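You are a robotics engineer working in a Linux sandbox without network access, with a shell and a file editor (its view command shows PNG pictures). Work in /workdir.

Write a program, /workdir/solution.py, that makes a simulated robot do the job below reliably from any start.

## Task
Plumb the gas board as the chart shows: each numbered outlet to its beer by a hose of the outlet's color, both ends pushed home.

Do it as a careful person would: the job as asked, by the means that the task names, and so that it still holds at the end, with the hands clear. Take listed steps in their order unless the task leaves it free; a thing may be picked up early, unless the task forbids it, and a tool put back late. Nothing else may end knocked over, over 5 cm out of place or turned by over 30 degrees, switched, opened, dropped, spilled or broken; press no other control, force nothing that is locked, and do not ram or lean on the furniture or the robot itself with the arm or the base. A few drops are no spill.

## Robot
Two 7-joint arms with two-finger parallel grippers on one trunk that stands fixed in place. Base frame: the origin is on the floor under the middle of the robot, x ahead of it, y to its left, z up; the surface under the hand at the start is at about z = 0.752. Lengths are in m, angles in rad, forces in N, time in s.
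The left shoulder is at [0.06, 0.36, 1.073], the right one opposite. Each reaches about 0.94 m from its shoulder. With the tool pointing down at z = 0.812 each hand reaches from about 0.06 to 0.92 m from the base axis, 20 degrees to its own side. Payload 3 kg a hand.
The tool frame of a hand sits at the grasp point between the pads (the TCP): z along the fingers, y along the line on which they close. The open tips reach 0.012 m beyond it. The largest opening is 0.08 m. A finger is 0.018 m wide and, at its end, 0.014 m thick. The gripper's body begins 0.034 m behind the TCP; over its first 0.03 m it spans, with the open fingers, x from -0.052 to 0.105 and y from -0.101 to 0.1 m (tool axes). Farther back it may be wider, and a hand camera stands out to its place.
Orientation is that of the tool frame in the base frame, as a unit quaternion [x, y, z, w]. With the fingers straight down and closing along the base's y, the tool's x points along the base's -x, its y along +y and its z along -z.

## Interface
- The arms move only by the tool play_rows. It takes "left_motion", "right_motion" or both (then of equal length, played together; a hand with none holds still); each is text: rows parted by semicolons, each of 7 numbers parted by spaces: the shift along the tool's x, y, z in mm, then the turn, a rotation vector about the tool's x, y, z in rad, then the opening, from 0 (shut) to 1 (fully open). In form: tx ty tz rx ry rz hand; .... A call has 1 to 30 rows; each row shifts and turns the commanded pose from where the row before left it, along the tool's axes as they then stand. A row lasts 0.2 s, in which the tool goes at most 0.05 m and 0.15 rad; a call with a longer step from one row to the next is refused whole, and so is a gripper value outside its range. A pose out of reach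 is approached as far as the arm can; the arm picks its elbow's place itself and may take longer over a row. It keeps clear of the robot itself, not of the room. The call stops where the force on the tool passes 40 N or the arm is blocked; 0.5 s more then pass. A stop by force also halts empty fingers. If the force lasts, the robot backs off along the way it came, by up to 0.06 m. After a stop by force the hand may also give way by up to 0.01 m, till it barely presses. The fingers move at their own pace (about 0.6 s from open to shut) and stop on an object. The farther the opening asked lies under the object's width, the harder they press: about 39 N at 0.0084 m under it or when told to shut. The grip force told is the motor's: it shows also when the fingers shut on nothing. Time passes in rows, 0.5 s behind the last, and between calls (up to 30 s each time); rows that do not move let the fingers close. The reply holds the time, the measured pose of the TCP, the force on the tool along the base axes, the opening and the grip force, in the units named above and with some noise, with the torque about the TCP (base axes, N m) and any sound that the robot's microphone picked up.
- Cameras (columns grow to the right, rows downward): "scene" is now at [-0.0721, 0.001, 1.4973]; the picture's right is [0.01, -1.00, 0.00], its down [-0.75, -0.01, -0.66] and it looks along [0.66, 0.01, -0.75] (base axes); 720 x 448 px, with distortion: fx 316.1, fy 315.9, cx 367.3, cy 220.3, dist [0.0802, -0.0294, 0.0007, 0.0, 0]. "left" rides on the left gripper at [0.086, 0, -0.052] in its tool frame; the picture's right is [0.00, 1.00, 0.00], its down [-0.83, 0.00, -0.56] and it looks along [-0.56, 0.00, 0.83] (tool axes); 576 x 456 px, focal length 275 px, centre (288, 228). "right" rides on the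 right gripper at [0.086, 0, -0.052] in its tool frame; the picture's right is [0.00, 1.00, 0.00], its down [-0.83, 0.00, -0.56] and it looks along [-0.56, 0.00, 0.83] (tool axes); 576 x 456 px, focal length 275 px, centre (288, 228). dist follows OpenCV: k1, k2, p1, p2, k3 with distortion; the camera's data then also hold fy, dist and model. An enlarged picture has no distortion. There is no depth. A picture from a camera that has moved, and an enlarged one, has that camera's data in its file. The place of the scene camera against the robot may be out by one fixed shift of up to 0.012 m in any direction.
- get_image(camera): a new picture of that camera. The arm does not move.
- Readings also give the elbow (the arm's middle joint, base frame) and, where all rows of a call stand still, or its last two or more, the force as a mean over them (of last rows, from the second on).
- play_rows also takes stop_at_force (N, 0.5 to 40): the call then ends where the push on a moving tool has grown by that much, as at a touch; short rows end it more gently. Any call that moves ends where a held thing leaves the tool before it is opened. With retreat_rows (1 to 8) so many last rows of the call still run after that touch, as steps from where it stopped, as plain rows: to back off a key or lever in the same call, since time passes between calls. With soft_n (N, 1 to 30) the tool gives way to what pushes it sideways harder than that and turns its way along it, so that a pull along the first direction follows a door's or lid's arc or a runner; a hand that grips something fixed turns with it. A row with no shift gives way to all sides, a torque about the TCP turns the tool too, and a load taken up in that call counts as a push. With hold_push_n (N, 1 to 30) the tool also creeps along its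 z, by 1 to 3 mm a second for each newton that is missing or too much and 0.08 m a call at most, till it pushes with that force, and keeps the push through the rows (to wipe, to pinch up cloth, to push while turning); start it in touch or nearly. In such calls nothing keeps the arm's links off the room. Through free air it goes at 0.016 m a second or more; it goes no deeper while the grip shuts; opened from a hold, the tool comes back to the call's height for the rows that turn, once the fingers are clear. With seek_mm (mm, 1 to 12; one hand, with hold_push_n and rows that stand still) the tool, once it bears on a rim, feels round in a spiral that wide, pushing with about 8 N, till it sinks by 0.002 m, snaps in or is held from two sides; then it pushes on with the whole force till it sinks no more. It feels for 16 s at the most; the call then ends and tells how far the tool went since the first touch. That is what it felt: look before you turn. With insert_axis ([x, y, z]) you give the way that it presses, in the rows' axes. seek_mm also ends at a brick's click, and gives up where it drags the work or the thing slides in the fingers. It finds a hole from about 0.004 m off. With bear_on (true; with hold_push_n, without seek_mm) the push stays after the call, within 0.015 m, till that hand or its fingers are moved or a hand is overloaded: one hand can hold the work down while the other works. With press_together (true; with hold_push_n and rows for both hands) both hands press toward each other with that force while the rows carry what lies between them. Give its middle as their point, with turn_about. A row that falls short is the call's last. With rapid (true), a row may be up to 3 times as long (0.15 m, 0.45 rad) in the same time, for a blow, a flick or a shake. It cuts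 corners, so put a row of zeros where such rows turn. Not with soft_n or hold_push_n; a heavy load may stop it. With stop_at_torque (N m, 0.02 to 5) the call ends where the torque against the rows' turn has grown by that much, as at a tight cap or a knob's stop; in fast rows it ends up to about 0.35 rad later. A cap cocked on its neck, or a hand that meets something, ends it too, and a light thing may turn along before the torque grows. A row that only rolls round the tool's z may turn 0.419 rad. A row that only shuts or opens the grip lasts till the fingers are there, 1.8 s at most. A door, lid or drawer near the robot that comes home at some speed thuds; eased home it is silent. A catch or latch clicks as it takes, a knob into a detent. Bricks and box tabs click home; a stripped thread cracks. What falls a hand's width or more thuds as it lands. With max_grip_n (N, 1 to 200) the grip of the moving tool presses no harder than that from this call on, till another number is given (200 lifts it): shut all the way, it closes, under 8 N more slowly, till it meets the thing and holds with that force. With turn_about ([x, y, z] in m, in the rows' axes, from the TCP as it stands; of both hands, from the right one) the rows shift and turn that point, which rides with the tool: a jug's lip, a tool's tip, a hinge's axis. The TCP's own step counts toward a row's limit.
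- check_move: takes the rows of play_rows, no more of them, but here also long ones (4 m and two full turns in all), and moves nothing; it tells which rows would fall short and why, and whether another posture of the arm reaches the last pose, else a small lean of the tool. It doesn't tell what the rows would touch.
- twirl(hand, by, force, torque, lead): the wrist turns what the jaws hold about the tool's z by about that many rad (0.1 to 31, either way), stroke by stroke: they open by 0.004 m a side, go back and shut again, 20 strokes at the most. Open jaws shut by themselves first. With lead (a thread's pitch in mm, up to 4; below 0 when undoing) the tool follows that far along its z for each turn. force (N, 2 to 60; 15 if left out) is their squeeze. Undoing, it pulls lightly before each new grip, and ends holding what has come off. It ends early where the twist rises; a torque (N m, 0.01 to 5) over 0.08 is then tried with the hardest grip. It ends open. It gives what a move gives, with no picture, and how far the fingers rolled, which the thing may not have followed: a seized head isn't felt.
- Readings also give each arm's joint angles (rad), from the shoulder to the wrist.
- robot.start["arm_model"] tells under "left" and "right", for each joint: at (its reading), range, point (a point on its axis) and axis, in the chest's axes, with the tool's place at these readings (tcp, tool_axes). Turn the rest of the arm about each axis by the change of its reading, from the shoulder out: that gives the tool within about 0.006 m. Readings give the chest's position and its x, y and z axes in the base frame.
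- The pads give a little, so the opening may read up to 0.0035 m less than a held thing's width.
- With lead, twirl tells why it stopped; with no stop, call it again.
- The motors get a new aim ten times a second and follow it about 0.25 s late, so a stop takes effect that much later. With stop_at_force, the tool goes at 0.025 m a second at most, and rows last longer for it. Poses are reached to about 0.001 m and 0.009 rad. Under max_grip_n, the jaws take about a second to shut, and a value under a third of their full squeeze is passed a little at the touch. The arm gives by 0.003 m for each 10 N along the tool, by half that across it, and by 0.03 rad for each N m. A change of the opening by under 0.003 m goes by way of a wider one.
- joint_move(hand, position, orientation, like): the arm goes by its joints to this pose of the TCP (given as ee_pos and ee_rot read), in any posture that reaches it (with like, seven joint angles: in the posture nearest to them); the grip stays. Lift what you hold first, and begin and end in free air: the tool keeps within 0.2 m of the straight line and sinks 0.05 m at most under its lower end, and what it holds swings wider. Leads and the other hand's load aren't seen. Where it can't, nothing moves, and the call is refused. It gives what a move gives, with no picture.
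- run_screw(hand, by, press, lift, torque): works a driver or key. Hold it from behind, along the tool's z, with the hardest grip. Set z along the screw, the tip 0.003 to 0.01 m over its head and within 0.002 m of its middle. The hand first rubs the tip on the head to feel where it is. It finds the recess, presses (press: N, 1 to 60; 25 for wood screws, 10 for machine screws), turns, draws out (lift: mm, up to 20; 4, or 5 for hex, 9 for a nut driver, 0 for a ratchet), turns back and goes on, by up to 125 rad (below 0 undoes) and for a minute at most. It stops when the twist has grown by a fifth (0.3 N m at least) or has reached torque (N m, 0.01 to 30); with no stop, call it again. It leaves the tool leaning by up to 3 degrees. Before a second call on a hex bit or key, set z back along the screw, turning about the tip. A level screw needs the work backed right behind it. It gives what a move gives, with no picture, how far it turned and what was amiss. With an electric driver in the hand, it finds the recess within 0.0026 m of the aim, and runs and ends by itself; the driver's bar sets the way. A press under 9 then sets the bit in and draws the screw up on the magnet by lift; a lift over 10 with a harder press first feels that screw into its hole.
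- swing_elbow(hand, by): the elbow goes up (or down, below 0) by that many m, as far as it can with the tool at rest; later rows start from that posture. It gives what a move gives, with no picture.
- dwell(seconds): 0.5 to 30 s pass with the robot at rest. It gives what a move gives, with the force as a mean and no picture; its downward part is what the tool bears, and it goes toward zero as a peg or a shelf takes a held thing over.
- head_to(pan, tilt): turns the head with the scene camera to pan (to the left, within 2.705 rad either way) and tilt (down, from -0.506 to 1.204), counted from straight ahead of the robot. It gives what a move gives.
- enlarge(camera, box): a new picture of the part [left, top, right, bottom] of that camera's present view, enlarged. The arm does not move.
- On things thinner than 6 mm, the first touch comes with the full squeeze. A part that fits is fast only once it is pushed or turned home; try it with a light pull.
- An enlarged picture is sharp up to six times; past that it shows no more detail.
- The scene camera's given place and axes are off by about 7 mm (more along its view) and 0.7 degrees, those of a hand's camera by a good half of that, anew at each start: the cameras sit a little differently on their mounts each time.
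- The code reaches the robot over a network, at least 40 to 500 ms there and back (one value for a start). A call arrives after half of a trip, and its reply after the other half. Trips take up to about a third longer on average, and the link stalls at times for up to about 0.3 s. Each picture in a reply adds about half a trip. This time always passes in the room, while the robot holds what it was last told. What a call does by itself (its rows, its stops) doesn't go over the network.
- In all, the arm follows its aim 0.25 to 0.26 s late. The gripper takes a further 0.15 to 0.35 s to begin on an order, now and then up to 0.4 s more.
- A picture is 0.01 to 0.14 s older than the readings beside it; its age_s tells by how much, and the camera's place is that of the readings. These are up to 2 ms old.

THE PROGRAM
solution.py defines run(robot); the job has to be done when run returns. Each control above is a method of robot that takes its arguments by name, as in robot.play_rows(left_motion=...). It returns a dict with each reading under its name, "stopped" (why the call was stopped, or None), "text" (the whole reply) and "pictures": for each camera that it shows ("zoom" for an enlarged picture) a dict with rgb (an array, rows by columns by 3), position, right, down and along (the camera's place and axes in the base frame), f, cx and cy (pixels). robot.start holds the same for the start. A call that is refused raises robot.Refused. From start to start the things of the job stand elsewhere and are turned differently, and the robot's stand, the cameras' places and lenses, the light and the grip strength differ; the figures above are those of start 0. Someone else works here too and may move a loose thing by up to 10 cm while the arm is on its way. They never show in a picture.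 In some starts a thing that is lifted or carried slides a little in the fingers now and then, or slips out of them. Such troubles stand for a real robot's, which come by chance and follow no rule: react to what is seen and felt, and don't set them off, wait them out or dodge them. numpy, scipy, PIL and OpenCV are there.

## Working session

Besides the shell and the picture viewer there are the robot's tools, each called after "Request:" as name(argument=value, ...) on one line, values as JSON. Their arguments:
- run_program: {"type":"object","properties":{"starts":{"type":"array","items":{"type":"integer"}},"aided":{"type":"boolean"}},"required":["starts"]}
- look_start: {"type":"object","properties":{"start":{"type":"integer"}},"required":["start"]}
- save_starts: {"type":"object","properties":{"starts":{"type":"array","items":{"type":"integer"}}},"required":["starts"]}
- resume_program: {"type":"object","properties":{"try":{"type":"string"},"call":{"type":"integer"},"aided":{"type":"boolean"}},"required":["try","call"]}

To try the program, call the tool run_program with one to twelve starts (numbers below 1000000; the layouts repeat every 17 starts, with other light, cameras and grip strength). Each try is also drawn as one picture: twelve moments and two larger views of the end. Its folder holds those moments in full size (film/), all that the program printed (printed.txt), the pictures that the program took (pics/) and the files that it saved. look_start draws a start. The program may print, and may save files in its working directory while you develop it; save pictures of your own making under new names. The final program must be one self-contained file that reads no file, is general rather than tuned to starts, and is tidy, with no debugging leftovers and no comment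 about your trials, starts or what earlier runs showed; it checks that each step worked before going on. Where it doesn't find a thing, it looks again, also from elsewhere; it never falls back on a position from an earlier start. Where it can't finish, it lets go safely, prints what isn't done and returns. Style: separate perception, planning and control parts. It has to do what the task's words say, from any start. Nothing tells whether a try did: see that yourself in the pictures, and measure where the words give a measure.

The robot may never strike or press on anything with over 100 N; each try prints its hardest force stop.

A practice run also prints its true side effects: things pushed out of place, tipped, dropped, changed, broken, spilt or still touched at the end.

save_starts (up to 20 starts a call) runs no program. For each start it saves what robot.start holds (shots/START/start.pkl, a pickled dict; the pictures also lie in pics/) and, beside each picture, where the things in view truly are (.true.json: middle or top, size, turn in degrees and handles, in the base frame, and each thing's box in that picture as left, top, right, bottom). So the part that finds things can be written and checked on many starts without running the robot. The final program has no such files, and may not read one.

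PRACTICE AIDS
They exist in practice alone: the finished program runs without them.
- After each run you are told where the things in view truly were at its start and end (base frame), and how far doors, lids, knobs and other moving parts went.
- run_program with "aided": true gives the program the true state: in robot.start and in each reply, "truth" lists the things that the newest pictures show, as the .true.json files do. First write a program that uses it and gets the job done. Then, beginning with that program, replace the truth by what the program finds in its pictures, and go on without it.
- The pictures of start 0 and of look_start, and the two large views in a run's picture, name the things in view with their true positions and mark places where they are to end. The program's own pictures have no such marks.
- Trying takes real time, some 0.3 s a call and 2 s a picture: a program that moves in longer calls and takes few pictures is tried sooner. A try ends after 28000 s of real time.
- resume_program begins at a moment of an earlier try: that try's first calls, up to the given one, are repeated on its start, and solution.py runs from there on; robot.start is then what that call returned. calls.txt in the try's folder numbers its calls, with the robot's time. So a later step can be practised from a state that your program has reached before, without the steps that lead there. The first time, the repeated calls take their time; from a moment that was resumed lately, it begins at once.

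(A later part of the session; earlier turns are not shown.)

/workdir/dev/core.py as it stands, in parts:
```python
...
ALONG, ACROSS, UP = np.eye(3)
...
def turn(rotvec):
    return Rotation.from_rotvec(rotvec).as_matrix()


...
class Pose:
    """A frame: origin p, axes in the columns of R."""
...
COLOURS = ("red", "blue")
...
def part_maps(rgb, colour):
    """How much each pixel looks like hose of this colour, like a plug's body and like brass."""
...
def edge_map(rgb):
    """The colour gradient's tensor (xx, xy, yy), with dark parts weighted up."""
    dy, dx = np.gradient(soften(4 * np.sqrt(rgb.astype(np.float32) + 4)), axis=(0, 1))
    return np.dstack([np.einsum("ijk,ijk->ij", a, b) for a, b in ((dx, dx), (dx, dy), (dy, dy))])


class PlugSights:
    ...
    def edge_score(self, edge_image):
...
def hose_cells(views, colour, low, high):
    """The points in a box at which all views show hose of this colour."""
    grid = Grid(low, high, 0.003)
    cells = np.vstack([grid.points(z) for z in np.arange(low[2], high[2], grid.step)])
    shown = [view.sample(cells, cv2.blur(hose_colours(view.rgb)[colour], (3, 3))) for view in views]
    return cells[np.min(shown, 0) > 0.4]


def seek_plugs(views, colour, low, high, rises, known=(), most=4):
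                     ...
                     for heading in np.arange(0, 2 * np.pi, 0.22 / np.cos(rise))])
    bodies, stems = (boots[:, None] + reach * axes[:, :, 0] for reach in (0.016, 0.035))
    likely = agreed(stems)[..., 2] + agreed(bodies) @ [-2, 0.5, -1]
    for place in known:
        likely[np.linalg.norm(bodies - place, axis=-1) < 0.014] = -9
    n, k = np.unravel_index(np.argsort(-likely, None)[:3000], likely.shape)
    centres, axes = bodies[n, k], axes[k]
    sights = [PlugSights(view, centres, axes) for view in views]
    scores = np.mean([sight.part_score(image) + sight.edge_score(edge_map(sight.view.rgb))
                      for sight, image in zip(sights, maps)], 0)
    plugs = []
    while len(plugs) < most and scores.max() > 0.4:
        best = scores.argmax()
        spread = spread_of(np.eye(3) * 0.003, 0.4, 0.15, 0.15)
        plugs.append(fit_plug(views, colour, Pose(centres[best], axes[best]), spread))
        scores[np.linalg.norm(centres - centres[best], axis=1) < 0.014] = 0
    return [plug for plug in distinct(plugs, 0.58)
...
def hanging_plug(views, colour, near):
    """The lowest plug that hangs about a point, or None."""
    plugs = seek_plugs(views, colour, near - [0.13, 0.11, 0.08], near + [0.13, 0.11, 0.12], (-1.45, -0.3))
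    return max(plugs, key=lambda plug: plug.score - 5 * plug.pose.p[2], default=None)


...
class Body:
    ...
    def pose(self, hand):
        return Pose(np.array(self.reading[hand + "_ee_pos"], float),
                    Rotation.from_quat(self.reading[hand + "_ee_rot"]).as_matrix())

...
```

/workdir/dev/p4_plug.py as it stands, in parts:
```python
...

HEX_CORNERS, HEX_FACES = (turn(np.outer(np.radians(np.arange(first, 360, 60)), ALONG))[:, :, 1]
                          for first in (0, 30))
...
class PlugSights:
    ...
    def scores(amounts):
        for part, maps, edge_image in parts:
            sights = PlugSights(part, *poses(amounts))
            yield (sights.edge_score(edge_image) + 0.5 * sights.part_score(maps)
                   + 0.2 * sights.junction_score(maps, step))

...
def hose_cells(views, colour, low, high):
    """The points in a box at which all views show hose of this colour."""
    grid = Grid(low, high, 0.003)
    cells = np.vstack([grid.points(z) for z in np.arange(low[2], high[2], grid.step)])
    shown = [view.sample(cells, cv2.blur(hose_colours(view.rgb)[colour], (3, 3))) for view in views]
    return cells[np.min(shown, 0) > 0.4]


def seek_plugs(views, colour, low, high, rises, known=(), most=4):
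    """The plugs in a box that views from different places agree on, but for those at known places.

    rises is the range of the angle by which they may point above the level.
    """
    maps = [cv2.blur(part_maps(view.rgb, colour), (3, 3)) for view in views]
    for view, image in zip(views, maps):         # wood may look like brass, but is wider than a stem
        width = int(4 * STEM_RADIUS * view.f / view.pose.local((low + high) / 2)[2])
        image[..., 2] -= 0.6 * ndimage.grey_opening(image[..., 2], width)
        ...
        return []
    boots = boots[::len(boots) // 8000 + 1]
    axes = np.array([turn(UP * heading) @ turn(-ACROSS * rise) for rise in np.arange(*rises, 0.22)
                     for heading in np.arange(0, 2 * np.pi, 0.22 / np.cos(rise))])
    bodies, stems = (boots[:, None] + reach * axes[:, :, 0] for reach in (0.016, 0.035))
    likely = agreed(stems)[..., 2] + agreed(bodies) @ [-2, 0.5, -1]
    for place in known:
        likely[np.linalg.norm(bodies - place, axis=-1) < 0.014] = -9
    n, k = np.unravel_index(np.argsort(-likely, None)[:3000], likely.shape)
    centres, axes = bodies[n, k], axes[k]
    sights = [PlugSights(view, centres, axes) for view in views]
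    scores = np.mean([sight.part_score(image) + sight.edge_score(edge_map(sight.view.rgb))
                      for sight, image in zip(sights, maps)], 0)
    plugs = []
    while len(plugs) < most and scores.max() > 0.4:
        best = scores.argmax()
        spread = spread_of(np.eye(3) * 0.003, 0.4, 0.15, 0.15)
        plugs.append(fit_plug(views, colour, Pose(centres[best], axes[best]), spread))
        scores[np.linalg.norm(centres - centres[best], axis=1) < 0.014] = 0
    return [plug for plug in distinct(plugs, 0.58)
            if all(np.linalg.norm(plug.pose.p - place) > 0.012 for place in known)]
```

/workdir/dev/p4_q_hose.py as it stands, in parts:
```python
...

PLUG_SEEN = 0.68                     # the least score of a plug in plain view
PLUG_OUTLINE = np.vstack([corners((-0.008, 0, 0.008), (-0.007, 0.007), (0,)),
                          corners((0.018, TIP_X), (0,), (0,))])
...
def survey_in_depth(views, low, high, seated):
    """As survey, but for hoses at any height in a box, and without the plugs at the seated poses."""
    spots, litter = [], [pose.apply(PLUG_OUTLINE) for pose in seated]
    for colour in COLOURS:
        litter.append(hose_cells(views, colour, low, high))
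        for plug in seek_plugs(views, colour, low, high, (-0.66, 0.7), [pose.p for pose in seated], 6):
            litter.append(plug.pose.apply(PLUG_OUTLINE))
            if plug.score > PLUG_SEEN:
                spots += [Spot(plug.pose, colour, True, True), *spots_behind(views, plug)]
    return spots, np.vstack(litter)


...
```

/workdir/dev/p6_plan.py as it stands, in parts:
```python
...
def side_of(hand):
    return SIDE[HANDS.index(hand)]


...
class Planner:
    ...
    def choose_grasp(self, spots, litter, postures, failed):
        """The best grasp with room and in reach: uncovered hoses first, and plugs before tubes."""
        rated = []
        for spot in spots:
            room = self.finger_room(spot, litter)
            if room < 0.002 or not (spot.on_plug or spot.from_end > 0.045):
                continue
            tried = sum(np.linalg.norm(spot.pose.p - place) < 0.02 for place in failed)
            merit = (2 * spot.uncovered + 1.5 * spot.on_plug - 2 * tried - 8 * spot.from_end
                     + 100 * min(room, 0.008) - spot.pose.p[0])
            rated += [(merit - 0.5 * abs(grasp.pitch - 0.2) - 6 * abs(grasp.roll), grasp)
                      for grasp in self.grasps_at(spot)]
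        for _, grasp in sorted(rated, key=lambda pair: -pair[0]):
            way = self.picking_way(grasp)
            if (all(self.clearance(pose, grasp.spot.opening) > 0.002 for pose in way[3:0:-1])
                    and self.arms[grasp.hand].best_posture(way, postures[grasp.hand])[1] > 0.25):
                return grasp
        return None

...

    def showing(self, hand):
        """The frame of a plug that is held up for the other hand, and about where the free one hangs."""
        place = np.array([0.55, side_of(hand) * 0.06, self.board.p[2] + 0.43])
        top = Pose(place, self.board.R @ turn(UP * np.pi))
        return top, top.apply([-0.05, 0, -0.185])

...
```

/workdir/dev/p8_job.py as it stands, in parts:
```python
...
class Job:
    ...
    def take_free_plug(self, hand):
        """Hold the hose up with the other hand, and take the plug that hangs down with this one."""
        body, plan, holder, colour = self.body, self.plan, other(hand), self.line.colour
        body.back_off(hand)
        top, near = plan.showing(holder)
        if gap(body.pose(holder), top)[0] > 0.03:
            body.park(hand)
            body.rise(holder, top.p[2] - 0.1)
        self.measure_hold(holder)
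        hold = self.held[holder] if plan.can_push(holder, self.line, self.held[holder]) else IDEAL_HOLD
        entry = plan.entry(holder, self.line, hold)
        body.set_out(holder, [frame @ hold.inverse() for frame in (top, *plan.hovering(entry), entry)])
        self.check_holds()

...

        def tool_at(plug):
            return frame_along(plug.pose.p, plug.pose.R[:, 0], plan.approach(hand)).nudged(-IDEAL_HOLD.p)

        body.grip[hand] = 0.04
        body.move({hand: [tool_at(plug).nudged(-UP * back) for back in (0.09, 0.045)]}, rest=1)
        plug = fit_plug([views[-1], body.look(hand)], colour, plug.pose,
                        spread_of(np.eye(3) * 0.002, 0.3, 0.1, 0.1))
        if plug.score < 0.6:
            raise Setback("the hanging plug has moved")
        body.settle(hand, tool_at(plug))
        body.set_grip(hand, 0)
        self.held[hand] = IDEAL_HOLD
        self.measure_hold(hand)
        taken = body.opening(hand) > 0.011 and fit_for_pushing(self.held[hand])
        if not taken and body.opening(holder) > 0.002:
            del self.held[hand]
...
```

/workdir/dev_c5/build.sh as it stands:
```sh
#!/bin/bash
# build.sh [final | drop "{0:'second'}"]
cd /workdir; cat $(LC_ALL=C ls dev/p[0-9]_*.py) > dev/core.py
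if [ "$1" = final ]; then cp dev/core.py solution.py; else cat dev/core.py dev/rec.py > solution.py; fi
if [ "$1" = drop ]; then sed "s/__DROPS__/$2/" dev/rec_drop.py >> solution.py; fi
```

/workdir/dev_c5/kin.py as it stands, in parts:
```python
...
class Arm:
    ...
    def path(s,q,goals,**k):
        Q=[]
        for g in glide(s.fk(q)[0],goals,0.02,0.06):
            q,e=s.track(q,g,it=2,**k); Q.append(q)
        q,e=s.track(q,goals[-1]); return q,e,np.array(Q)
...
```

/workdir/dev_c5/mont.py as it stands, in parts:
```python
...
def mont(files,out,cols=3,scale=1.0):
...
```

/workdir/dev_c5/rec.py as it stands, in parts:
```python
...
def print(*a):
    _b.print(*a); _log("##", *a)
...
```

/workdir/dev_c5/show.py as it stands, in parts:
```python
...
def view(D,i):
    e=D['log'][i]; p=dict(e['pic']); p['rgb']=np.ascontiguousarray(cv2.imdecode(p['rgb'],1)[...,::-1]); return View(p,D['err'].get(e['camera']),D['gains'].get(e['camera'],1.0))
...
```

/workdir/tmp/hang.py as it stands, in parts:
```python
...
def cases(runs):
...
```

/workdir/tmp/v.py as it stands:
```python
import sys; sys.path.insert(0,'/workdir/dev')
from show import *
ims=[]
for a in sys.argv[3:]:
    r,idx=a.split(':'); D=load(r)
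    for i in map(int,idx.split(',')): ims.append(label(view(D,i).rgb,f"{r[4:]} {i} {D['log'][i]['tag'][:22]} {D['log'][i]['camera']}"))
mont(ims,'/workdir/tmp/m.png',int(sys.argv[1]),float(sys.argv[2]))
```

View /workdir/tmp/m.png

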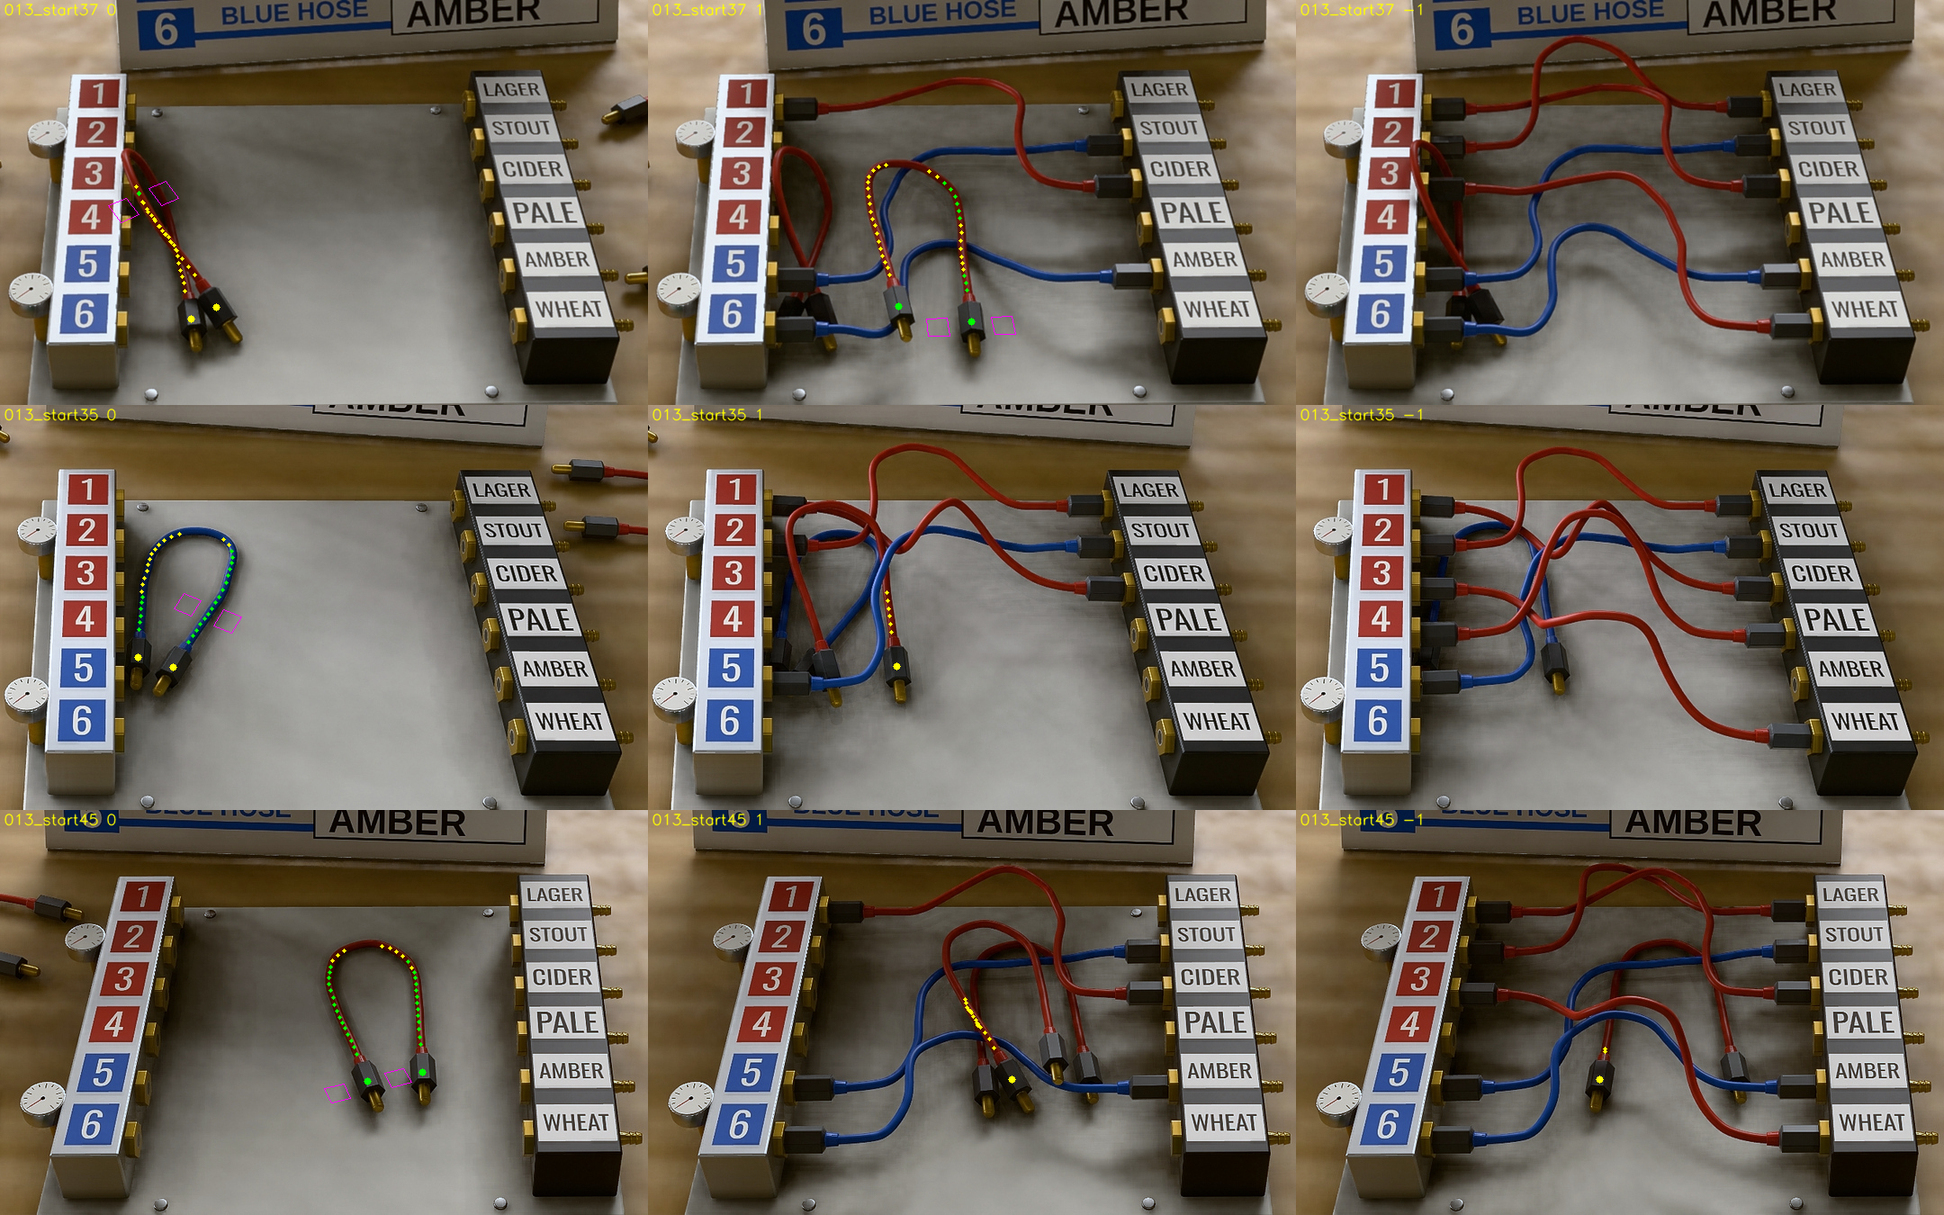

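```bash
cd /workdir; cat tmp/hang3.py; python3 - <<'E'
def sub(path, old, new):
    s=open(path).read(); assert s.count(old)==1,(path,old,s.count(old)); open(path,'w').write(s.replace(old,new))
P='dev/p6_plan.py'
sub(P,'''            if room < 0.002 or not (spot.on_plug or spot.from_end > 0.045):
                continue
            tried = sum(np.linalg.norm(spot.pose.p - place) < 0.02 for place in failed)
            merit = (2 * spot.uncovered + 1.5 * spot.on_plug - 2 * tried - 8 * spot.from_end
                     + 100 * min(room, 0.008) - spot.pose.p[0])
''','''            tried = sum(np.linalg.norm(spot.pose.p - place) < 0.02 for place in failed)
            if tried > 2 or not (spot.on_plug or room > 0.002 and spot.from_end > 0.045):
                continue
            merit = (2 * spot.uncovered + 1.5 * spot.on_plug - 2 * tried - 8 * spot.from_end
                     + 100 * min(room, 0.008) - 5 * (room < 0.002) - spot.pose.p[0])
''')
sub(P,'"""The best grasp with room and in reach: uncovered hoses first, and plugs before tubes."""','"""The best grasp in reach: with room for the fingers, on an uncovered hose, on a plug."""')
P='dev/p4_plug.py'
sub(P,'''    n, k = np.unravel_index(np.argsort(-likely, None)[:3000], likely.shape)
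''','''    likely[likely < np.partition(likely, -5)[:, -5:-4]] = -9
    n, k = np.unravel_index(np.argsort(-likely, None)[:min(3000, 5 * len(boots))], likely.shape)
''')
E
bash dev/build.sh; python3 tmp/drop2.py 013_start37:0,1,-1 013_start35:0,1,-1 013_start45:0,1,-1 | cut -c1-330
```

```text
import sys,time,glob; sys.path.insert(0,'/workdir/tmp')
from hang import *
for r,i,vs,near,way,tr in cases([d.split('/')[-1] for d in sorted(glob.glob('runs/011_*'))]):
    D=load(r); out=[]
    for col in ('red','blue'):
        p=hanging_plug(vs,col,near)
        if p: out.append(p)
    if not out: print(r,i,'NONE',[(np.round(t['centre']-near,3)) for t in tr]); continue
    p=out[0]; s=''
    if D['log'][i+2]['tag']=='take_free_plug/look':
        v3=view(D,i+2)
        q=fit_plug([vs[-1],v3],p.colour,p.pose,spread_of(np.eye(3)*0.002,0.3,0.1,0.1))
        q1=fit_plug([v3],p.colour,p.pose,spread_of(np.eye(3)*0.002,0.3,0.1,0.1))
        s=f"{q.score:.2f} {np.round(1000*(q.pose.p-p.pose.p),1)} single {q1.score:.2f} {np.round(1000*(q1.pose.p-p.pose.p),1)}"
        if q.score>0.7 and p.score>0.7: continue
    print(r,i,len(out),round(p.score,2),s)
013_start37 0 0 2.4 0.1 [('red', array([-0.077,  0.067,  0.014])), ('red', array([-0.082,  0.084,  0.007]))] 32 ('left', False, np.float64(0.097), 0, 0.38, 0.0, array([-0.004,  0.119,  0.05 ]))
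013_start37 1 8 4.7 0.1 [('red', array([-0.087, -0.004,  0.009])), ('red', array([-0.09 ,  0.045,  0.029]))] 38 ('left', True, 0.0, 3.1, 0.2, 0.0, array([-0.087, -0.004,  0.009]))
013_start37 -1 10 5.0 0.0 [] 0 None
013_start35 0 1 2.1 0.3 [('blue', array([-0.032,  0.091,  0.007])), ('blue', array([-0.023,  0.116,  0.007]))] 38 ('left', False, np.float64(0.062), 3.1, 0.2, 0.06, array([0.024, 0.064, 0.002]))
013_start35 1 7 4.2 0.1 [('red', array([-0.034,  0.039,  0.011]))] 7 ('left', True, 0.0, 3.1, 0.2, 0.0, array([-0.034,  0.039,  0.011]))
013_start35 -1 10 4.7 0.0 [] 0 None
013_start45 0 0 2.2 0.1 [('red', array([-0.041, -0.021,  0.007])), ('red', array([-0.034, -0.059,  0.008]))] 38 ('left', True, 0.0, 3.1, 0.0, 0.06, array([-0.034, -0.059,  0.008]))
013_start45 1 6 4.4 0.1 [('red', array([-0.042, -0.019,  0.011]))] 19 ('left', True, 0.0, 3.1, 0.2, 0.0, array([-0.042, -0.019,  0.011]))
013_start45 -1 10 5.4 0.1 [('red', array([-0.04 ,  0.024,  0.008]))] 4 ('left', True, 0.0, 3.1, 0.2, 0.0, array([-0.04 ,  0.024,  0.008]))
```

```bash
cd /workdir; cat tmp/hang.py | head -30; time python3 tmp/hang3.py; cp dev/core.py tmp/core_new.py
```

```text
import sys; sys.path.insert(0,'/workdir/dev')
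from show import *
import core
def cases(runs):
    for r in runs:
        D=load(r); L=D['log']
        for i in range(len(L)-1):
            if L[i]['tag']==L[i+1]['tag']=='take_free_plug/look' and L[i-1]['tag']!='take_free_plug/look':
                h=L[i]['camera']; T=[tool(D,k,h) for k in (i,i+1)]
                way=T[0].R[:,2]; near=(T[0].p+T[1].p)/2+0.16*way
                vs=[view(D,i),view(D,i+1)]
                tr=[t for t in L[i]['truth'] if 'plug' in t['name'] and t['centre'][2]>0.9]
                yield r,i,vs,near,way,tr
if __name__=='__main__':
  for r,i,vs,near,way,tr in cases(['010_start2','010_start8','010_start16']):
    if (r[9:],i) not in (('2',32),('2',35),('2',51),('2',58),('8',75),('16',57)): continue
    col='blue' if (r[9:],i) in (('2',51),('2',58)) else 'red'
    print(r,i,[(np.round(t['centre']-near,3),t['tilt']) for t in tr])
    for depth in (0,-0.05,0.05):
        plane=frame_along(near+depth*way,UP,-way)
        for g in guess_plugs(vs[-1],plane,Grid((-0.1,-0.13),(0.12,0.13),0.002),col,3):
            ray=unit(g.p-vs[-1].pose.p)
            p=fit_plug(vs[-1:],col,g,spread_of([ray*0.02,*np.eye(3)*0.002],0.4,0.3,0.15),(0.0008,))
            p2=fit_plug(vs,col,p.pose,spread_of([ray*0.01,*np.eye(3)*0.001],0.4,0.15,0.1))
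            print('  ',depth,np.round(g.p-near,3),np.round(g.R[:,0],2),'->',np.round(p.pose.p-near,3),np.round(p.pose.R[:,0],2),round(p.score,2),'->',np.round(p2.pose.p-near,3),round(p2.score,2))
011_start34 19 1 0.64 0.82 [-0.3 -1.9 -0.9] single 0.92 [ 1.1  0.2 -0.2]
011_start34 79 1 0.68 0.78 [ 0.1  0.7 -0.5] single 0.97 [-0.7  2.3 -2.6]
011_start38 31 1 0.77 0.70 [ 0.3  0.3 -0.9] single 0.92 [ 1.9  4.8 -0.4]
011_start39 31 1 0.78 0.63 [-0.4 -0.8 -1.5] single 0.93 [ 0.9  2.9 -0.2]
011_start39 86 1 0.64 0.71 [-1.4  4.8  1.2] single 0.86 [-2.3 -4.9 -1.1]
011_start41 31 1 0.7 0.70 [0.1 0.6 0.3] single 0.86 [2.  3.8 1.7]
011_start41 67 1 0.7 0.77 [0.4 0.7 1. ] single 0.90 [1.5 2.4 1.8]
011_start43 19 1 1.0 0.14 [ 0.8  4.3 -2.3] single 1.07 [ -4.1 -10.9  -9.7]
011_start44 31 1 0.66 0.65 [-0.6 -1.8 -1.2] single 0.89 [1.  1.3 0.6]
011_start44 72 1 0.69 0.67 [ 0.2 -0.   0.1] single 0.91 [1.1 2.4 1.1]
011_start44 77 NONE [array([-0.055,  0.   ,  0.186]), array([ 0.015, -0.058,  0.001])]
011_start45 31 NONE []
real	1m53.821s
user	1m49.930s
sys	0m4.682s
```

```bash
cd /workdir; cat > tmp/h4.py <<'E'
import sys; sys.path.insert(0,sys.argv[1])
import core
sys.path.insert(0,'/workdir/tmp')
from hang import *
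for r,i,vs,near,way,tr in cases(['011_start44','011_start45']):
    if (r[-2:],i) in (('44',77),('45',31)):
        print(core.__file__,r,i,[(c,p and round(p.score,2)) for c in COLOURS for p in [hanging_plug(vs,c,near)]])
E
python3 tmp/h4.py /workdir/dev_c5; python3 tmp/h4.py /workdir/dev; python3 tmp/v.py 4 0.8 011_start44:77,78 011_start45:31,32 011_start43:19,20,21
```

```text
/workdir/dev_c5/core.py 011_start44 77 [('red', 0.67), ('blue', None)]
/workdir/dev_c5/core.py 011_start45 31 [('red', None), ('blue', None)]
/workdir/dev/core.py 011_start44 77 [('red', None), ('blue', None)]
/workdir/dev/core.py 011_start45 31 [('red', None), ('blue', None)]
```

View /workdir/tmp/m.png

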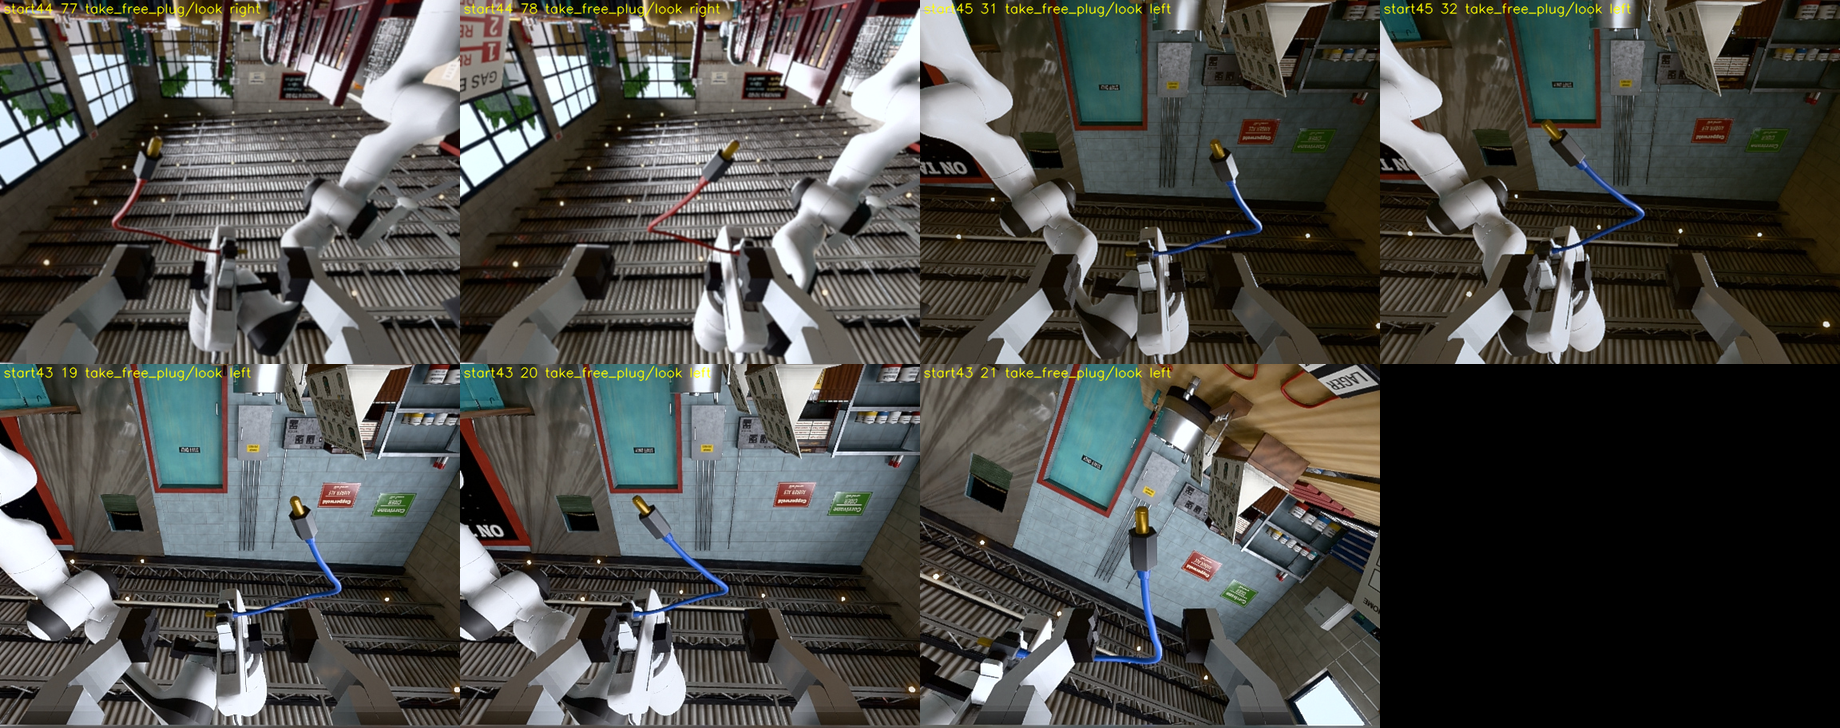

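```bash
cd /workdir; cat > tmp/h5.py <<'E'
import sys,glob; sys.path.insert(0,'/workdir/tmp')
from hang import *
import core
fp=core.fit_plug
def spy(v,c,s,*a):
    p=fp(v,c,s,*a); print('      ',np.round(s.p-near,3),np.round(s.R[:,0],1),'->',np.round(p.pose.p-near,3),np.round(p.pose.R[:,0],1),round(p.score,2)); return p
core.fit_plug=spy
ims=[]
for r,i,vs,near,way,tr in cases(['011_start44','011_start45']):
    if (r[-2:],i) in (('44',77),('45',31)):
        c='red' if i==77 else 'blue'
        print(r,i); hanging_plug(vs,c,near)
        for v in vs: ims+= [v.rgb,(255*part_maps(v.rgb,c)).astype(np.uint8)]
mont(ims,'/workdir/tmp/m.png',4,0.8)
E
python3 tmp/h5.py
```

```text
011_start44 77
       [ 0.022 -0.046  0.011] [-0.3  0.5 -0.8] -> [ 0.022 -0.046  0.012] [-0.3  0.6 -0.8] 0.35
       [-0.052  0.083 -0.089] [-0.6  0.6 -0.5] -> [-0.052  0.081 -0.089] [-0.6  0.6 -0.5] 0.33
       [-0.029  0.112 -0.055] [ 0.5  0.2 -0.8] -> [-0.03   0.117 -0.054] [ 0.5  0.1 -0.9] 0.34
       [-0.097  0.034 -0.067] [ 0.5  0.  -0.8] -> [-0.098  0.036 -0.066] [ 0.6 -0.2 -0.8] 0.3
011_start45 31
       [0.04  0.006 0.037] [-0.2 -0.8 -0.5] -> [0.04  0.008 0.035] [-0.3 -0.7 -0.6] 0.22
       [0.044 0.008 0.068] [-0.9 -0.1 -0.3] -> [0.044 0.01  0.074] [-1.   0.  -0.1] 0.35
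```

View /workdir/tmp/m.png

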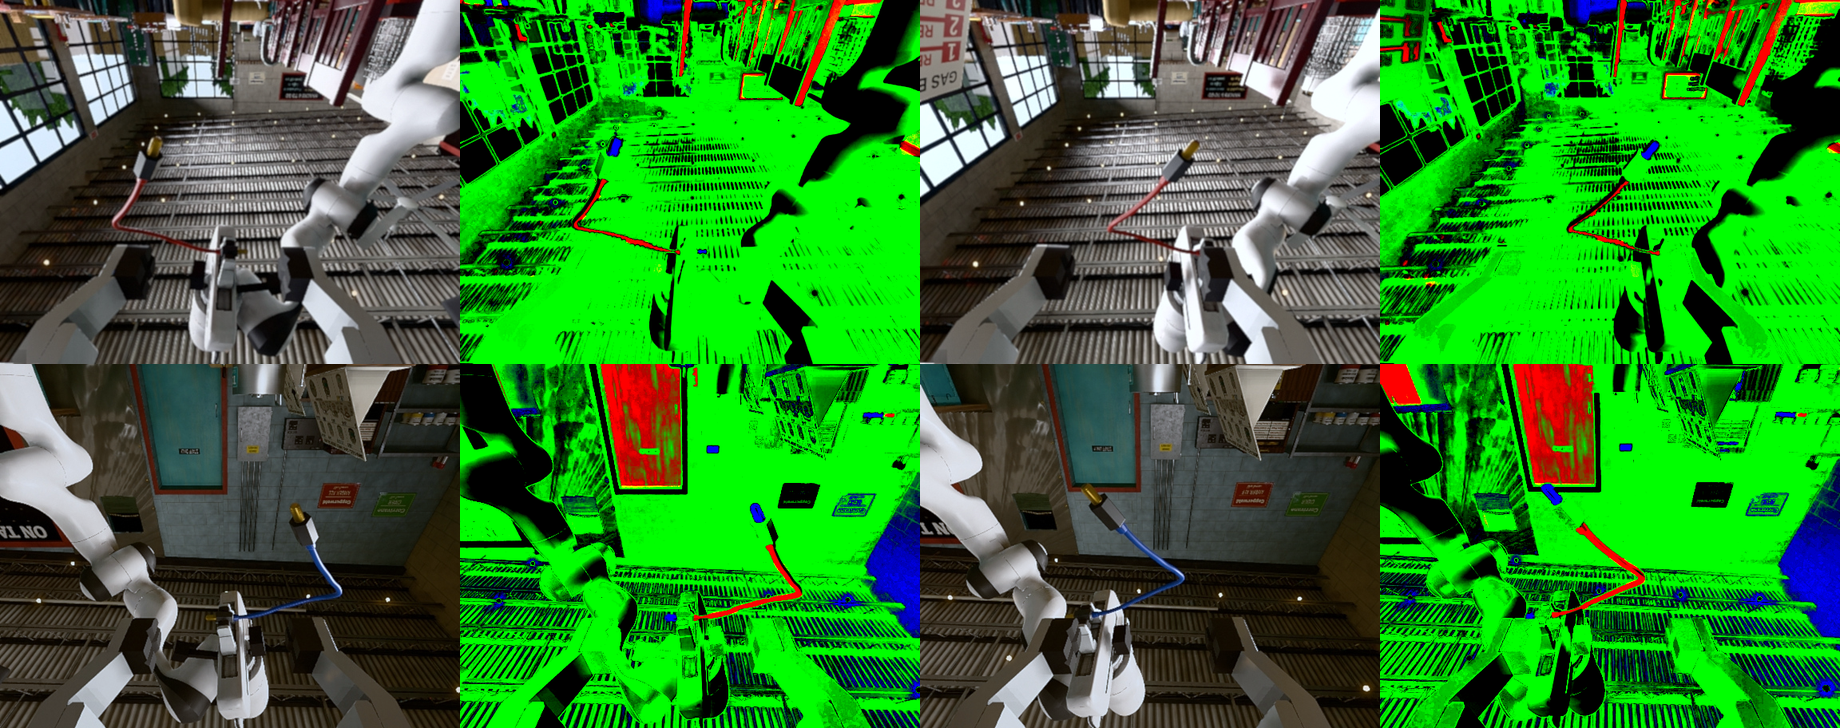

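```bash
cd /workdir; python3 - <<'E'
def sub(path, old, new):
    s=open(path).read(); assert s.count(old)==1,(path,old,s.count(old)); open(path,'w').write(s.replace(old,new))
P='dev/p4_plug.py'
sub(P,'''    likely[likely < np.partition(likely, -5)[:, -5:-4]] = -9
    n, k = np.unravel_index(np.argsort(-likely, None)[:min(3000, 5 * len(boots))], likely.shape)
''','''    n, k = np.unravel_index(np.argsort(-likely, None)[:5000], likely.shape)
''')
P='dev/p6_plan.py'
sub(P,'''    def showing(self, hand):
        """The frame of a plug that is held up for the other hand, and about where the free one hangs."""
        place = np.array([0.55, side_of(hand) * 0.06, self.board.p[2] + 0.43])
        top = Pose(place, self.board.R @ turn(UP * np.pi))
''','''    def showing(self, hand, twist):
        """The frame of a plug that is held up for the other hand, and about where the free one hangs."""
        place = np.array([0.55, side_of(hand) * 0.06, self.board.p[2] + 0.43])
        top = Pose(place, self.board.R @ turn(UP * (np.pi + twist)))
''')
P='dev/p8_job.py'
sub(P,'''        top, near = plan.showing(holder)
''','''        top, near = plan.showing(holder, twist=(0, 0, 0.3, -0.3)[self.setbacks])
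''')
E
bash dev/build.sh; python3 tmp/hang3.py;  python3 tmp/drop2.py 013_start37:0,1,-1 013_start35:0,1,-1 013_start45:0,1,-1 | cut -c1-330; bash dev/build.sh drop "{0:'show',2:'show',3:'lift',5:'show'}"
```

```text
011_start34 19 1 0.64 0.82 [-0.3 -1.9 -0.9] single 0.92 [ 1.1  0.2 -0.2]
011_start34 79 1 0.68 0.78 [ 0.1  0.7 -0.5] single 0.97 [-0.7  2.3 -2.6]
011_start38 31 1 0.77 0.70 [ 0.3  0.3 -0.9] single 0.92 [ 1.9  4.8 -0.4]
011_start39 31 1 0.78 0.63 [-0.4 -0.8 -1.5] single 0.93 [ 0.9  2.9 -0.2]
011_start39 86 1 0.64 0.72 [-1.1  2.4  0. ] single 0.85 [-1.8 -6.  -1.7]
011_start41 31 1 0.7 0.70 [0.1 0.6 0.3] single 0.86 [2.  3.8 1.7]
011_start41 67 1 0.7 0.77 [0.4 0.7 1. ] single 0.90 [1.5 2.4 1.8]
011_start43 19 1 1.0 0.14 [ 0.8  4.3 -2.3] single 1.07 [ -4.1 -10.9  -9.7]
011_start44 31 1 0.66 0.65 [-0.6 -1.8 -1.2] single 0.89 [1.  1.3 0.6]
011_start44 72 1 0.69 0.67 [ 0.2 -0.   0.1] single 0.91 [1.1 2.4 1.1]
011_start44 77 NONE [array([-0.055,  0.   ,  0.186]), array([ 0.015, -0.058,  0.001])]
011_start45 31 NONE []
013_start37 0 0 7.1 0.2 [('red', array([-0.077,  0.067,  0.014])), ('red', array([-0.082,  0.084,  0.007]))] 32 ('left', False, np.float64(0.097), 0, 0.38, 0.0, array([-0.004,  0.119,  0.05 ]))
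013_start37 1 8 6.3 0.1 [('red', array([-0.087, -0.004,  0.009])), ('red', array([-0.09 ,  0.045,  0.029]))] 38 ('left', True, 0.0, 3.1, 0.2, 0.0, array([-0.087, -0.004,  0.009]))
013_start37 -1 10 10.6 0.0 [] 0 None
013_start35 0 1 3.1 0.8 [('blue', array([-0.032,  0.091,  0.007])), ('blue', array([-0.023,  0.116,  0.007]))] 38 ('left', False, np.float64(0.062), 3.1, 0.2, 0.06, array([0.024, 0.064, 0.002]))
013_start35 1 7 6.7 0.1 [('red', array([-0.034,  0.039,  0.011]))] 7 ('left', True, 0.0, 3.1, 0.2, 0.0, array([-0.034,  0.039,  0.011]))
013_start35 -1 10 9.4 0.0 [] 0 None
013_start45 0 0 3.1 0.1 [('red', array([-0.041, -0.021,  0.008])), ('red', array([-0.034, -0.059,  0.008]))] 38 ('left', True, 0.0, 3.1, 0.2, 0.0, array([-0.041, -0.021,  0.008]))
013_start45 1 6 6.7 0.1 [('red', array([-0.042, -0.019,  0.011]))] 19 ('left', True, 0.0, 3.1, 0.2, 0.0, array([-0.042, -0.019,  0.011]))
013_start45 -1 10 7.3 0.1 [('red', array([-0.04 ,  0.024,  0.008]))] 4 ('left', True, 0.0, 3.1, 0.2, 0.0, array([-0.04 ,  0.024,  0.008]))
```

```bash
cd /workdir; cat > tmp/h6.py <<'E'
import sys,glob,inspect; sys.path.insert(0,'/workdir/tmp')
from hang import *
import core
src=inspect.getsource(core.seek_plugs)
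fp=core.fit_plug
def spy(v,c,s,*a):
    p=fp(v,c,s,*a)
    if np.linalg.norm(s.p-near-[0.015,-0.058,0])<0.03: print('      ',np.round(s.p-near,3),np.round(s.R[:,0],1),'->',np.round(p.pose.p-near,3),np.round(p.pose.R[:,0],1),round(p.score,2))
    return p
core.fit_plug=spy
for r,i,vs,near,way,tr in cases(['011_start44']):
    if i==77:
        for name,s in (('new',src),('no edge',src.replace('+ sight.edge_score(edge_map(sight.view.rgb))','')),('no thin',src.replace('-= 0.6','-= 0.0'))):
            exec(s,core.__dict__); print(name); core.hanging_plug(vs,'red',near)
        c=hose_cells(vs,'red',near-0.11,near+0.11)-near
        print(np.round(c[np.linalg.norm(c-[0.015,-0.058,0],axis=1)<0.035]*1000))
E
python3 tmp/h6.py
```

```text
new
       [ 0.022 -0.046  0.011] [-0.3  0.5 -0.8] -> [ 0.022 -0.046  0.012] [-0.3  0.6 -0.8] 0.35
no edge
       [ 0.019 -0.051  0.008] [-0.4  0.3 -0.8] -> [ 0.016 -0.056  0.003] [-0.5 -0.2 -0.9] 0.67
       [ 0.026 -0.039  0.02 ] [-0.2  0.7 -0.7] -> [ 0.022 -0.042  0.014] [-0.3  0.6 -0.8] 0.33
no thin
       [ 0.022 -0.046  0.011] [-0.3  0.5 -0.8] -> [ 0.022 -0.046  0.012] [-0.3  0.6 -0.8] 0.35
[[ 25. -56.  22.]
 [ 25. -53.  22.]
 [ 25. -53.  25.]
 [ 25. -50.  25.]
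 [ 28. -56.  25.]
 [ 28. -53.  25.]
 [ 28. -53.  28.]
 [ 28. -50.  28.]
 [ 31. -56.  31.]]
```

```bash
cd /workdir; python3 - <<'E'
def sub(path, old, new):
    s=open(path).read(); assert s.count(old)==1,(path,old,s.count(old)); open(path,'w').write(s.replace(old,new))
P='dev/p4_plug.py'
sub(P,'return cells[np.min(shown, 0) > 0.4]','return cells[np.min(shown, 0) > 0.25]')
sub(P,'known=(), most=4):','known=()):')
sub(P,'while len(plugs) < most and scores.max() > 0.4:','while len(plugs) < 7 and scores.max() > 0.4:')
sub(P,'''        scores[np.linalg.norm(centres - centres[best], axis=1) < 0.014] = 0
''','''        taken = 0.018 if plugs[-1].score > 0.58 else 0.007
        scores[np.linalg.norm(centres - centres[best], axis=1) < taken] = 0
''')
sub('dev/p4_q_hose.py','[pose.p for pose in seated], 6):','[pose.p for pose in seated]):')
E
bash dev/build.sh; (time python3 tmp/hang3.py) 2>&1 & python3 tmp/drop2.py 013_start37:0,1,-1 013_start35:0,1,-1 013_start45:0,1,-1 | cut -c1-330; wait; bash dev/build.sh drop "{0:'show',2:'show',3:'lift',5:'show'}"
```

```text
013_start37 0 0 3.5 0.1 [('red', array([-0.077,  0.067,  0.014])), ('red', array([-0.082,  0.084,  0.008]))] 32 ('left', False, np.float64(0.097), 0, 0.38, 0.0, array([-0.004,  0.119,  0.05 ]))
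013_start37 1 8 5.6 0.1 [('red', array([-0.087, -0.004,  0.009])), ('red', array([-0.09 ,  0.045,  0.029]))] 38 ('left', True, 0.0, 3.1, 0.2, 0.0, array([-0.087, -0.004,  0.009]))
013_start37 -1 10 7.5 0.0 [] 0 None
013_start35 0 1 2.8 0.4 [('blue', array([-0.032,  0.091,  0.007])), ('blue', array([-0.023,  0.116,  0.007]))] 38 ('left', False, np.float64(0.062), 3.1, 0.2, 0.06, array([0.024, 0.064, 0.002]))
013_start35 1 7 5.8 0.1 [('red', array([-0.034,  0.039,  0.011]))] 7 ('left', True, 0.0, 3.1, 0.2, 0.0, array([-0.034,  0.039,  0.011]))
013_start35 -1 10 6.2 0.0 [] 0 None
013_start45 0 0 2.0 0.1 [('red', array([-0.041, -0.021,  0.008])), ('red', array([-0.034, -0.059,  0.008]))] 38 ('left', True, 0.0, 3.1, 0.2, 0.0, array([-0.041, -0.021,  0.008]))
013_start45 1 6 6.8 0.1 [('red', array([-0.042, -0.019,  0.011]))] 19 ('left', True, 0.0, 3.1, 0.2, 0.0, array([-0.042, -0.019,  0.011]))
013_start45 -1 10 7.2 0.1 [('red', array([-0.04 ,  0.024,  0.008]))] 4 ('left', True, 0.0, 3.1, 0.2, 0.0, array([-0.04 ,  0.024,  0.008]))
011_start34 19 1 0.64 0.82 [-0.3 -1.9 -0.9] single 0.92 [ 1.1  0.2 -0.2]
011_start34 79 1 0.68 0.77 [ 0.1 -0.2 -0.3] single 0.96 [-0.4  0.9 -1.8]
011_start35 67 1 0.68 0.90 [-0.   0.3 -1.3] single 1.03 [ 0.5 -1.2 -0.9]
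011_start38 31 1 0.78 0.69 [ 0.   0.  -1.3] single 0.97 [2.5 7.6 1.2]
011_start39 31 1 0.79 0.64 [-0.4 -0.9 -1.4] single 0.93 [ 1.  3. -0.]
011_start39 86 1 0.65 0.74 [-1.3  2.4 -0.1] single 0.85 [-1.8 -5.8 -1.7]
011_start41 31 1 0.7 0.70 [-0.7 -1.1 -0.6] single 0.86 [1.8 3.7 1.7]
011_start41 67 1 0.7 0.77 [0.4 0.7 1. ] single 0.90 [1.5 2.4 1.8]
011_start43 19 1 1.0 0.14 [ 0.8  4.3 -2.3] single 1.07 [ -4.1 -10.9  -9.7]
011_start44 31 1 0.66 0.65 [-0.6 -1.8 -1.2] single 0.89 [1.  1.3 0.6]
011_start44 72 1 0.69 0.68 [0.2 0.2 0.2] single 0.92 [1.6 3.4 1.6]
011_start44 77 1 0.64 0.66 [ 0.7  0.2 -0.1] single 0.91 [1.2 1.7 0.5]
011_start44 94 1 0.67 0.87 [ 0.  -0.2 -0.2] single 0.98 [ 0.5 -1.7  0.8]
011_start45 31 NONE []
011_start46 43 1 0.61 0.76 [-0.6 -2.1  0.7] single 0.99 [-1.2 -0.3 -0.7]

real	3m5.728s
user	2m55.935s
sys	0m10.024s
```

```bash
cd /workdir; sed -i 's/distinct(plugs, 0.58)/distinct(plugs, 0.55)/; s/plugs\[-1\].score > 0.58/plugs[-1].score > PLUG_SEEN/' dev/p4_plug.py; sed -i 's/if plug.score < 0.6:/if plug.score < 0.55:/' dev/p8_job.py
python3 - <<'E'
def sub(path, old, new):
    s=open(path).read(); assert s.count(old)==1,(path,old,s.count(old)); open(path,'w').write(s.replace(old,new))
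sub('/workdir/dev/p4_q_hose.py','''PLUG_SEEN = 0.68                     # the least score of a plug in plain view
''','')
sub('/workdir/dev/p4_plug.py','''HEX_CORNERS, HEX_FACES = (''','''PLUG_SEEN = 0.68                     # the least score of a plug in plain view
HEX_CORNERS, HEX_FACES = (''')
E
bash dev/build.sh drop "{0:'show',2:'show',3:'lift',5:'show'}"; python3 -c "import ast;ast.parse(open('solution.py').read())"
```

```text
(no output)
```

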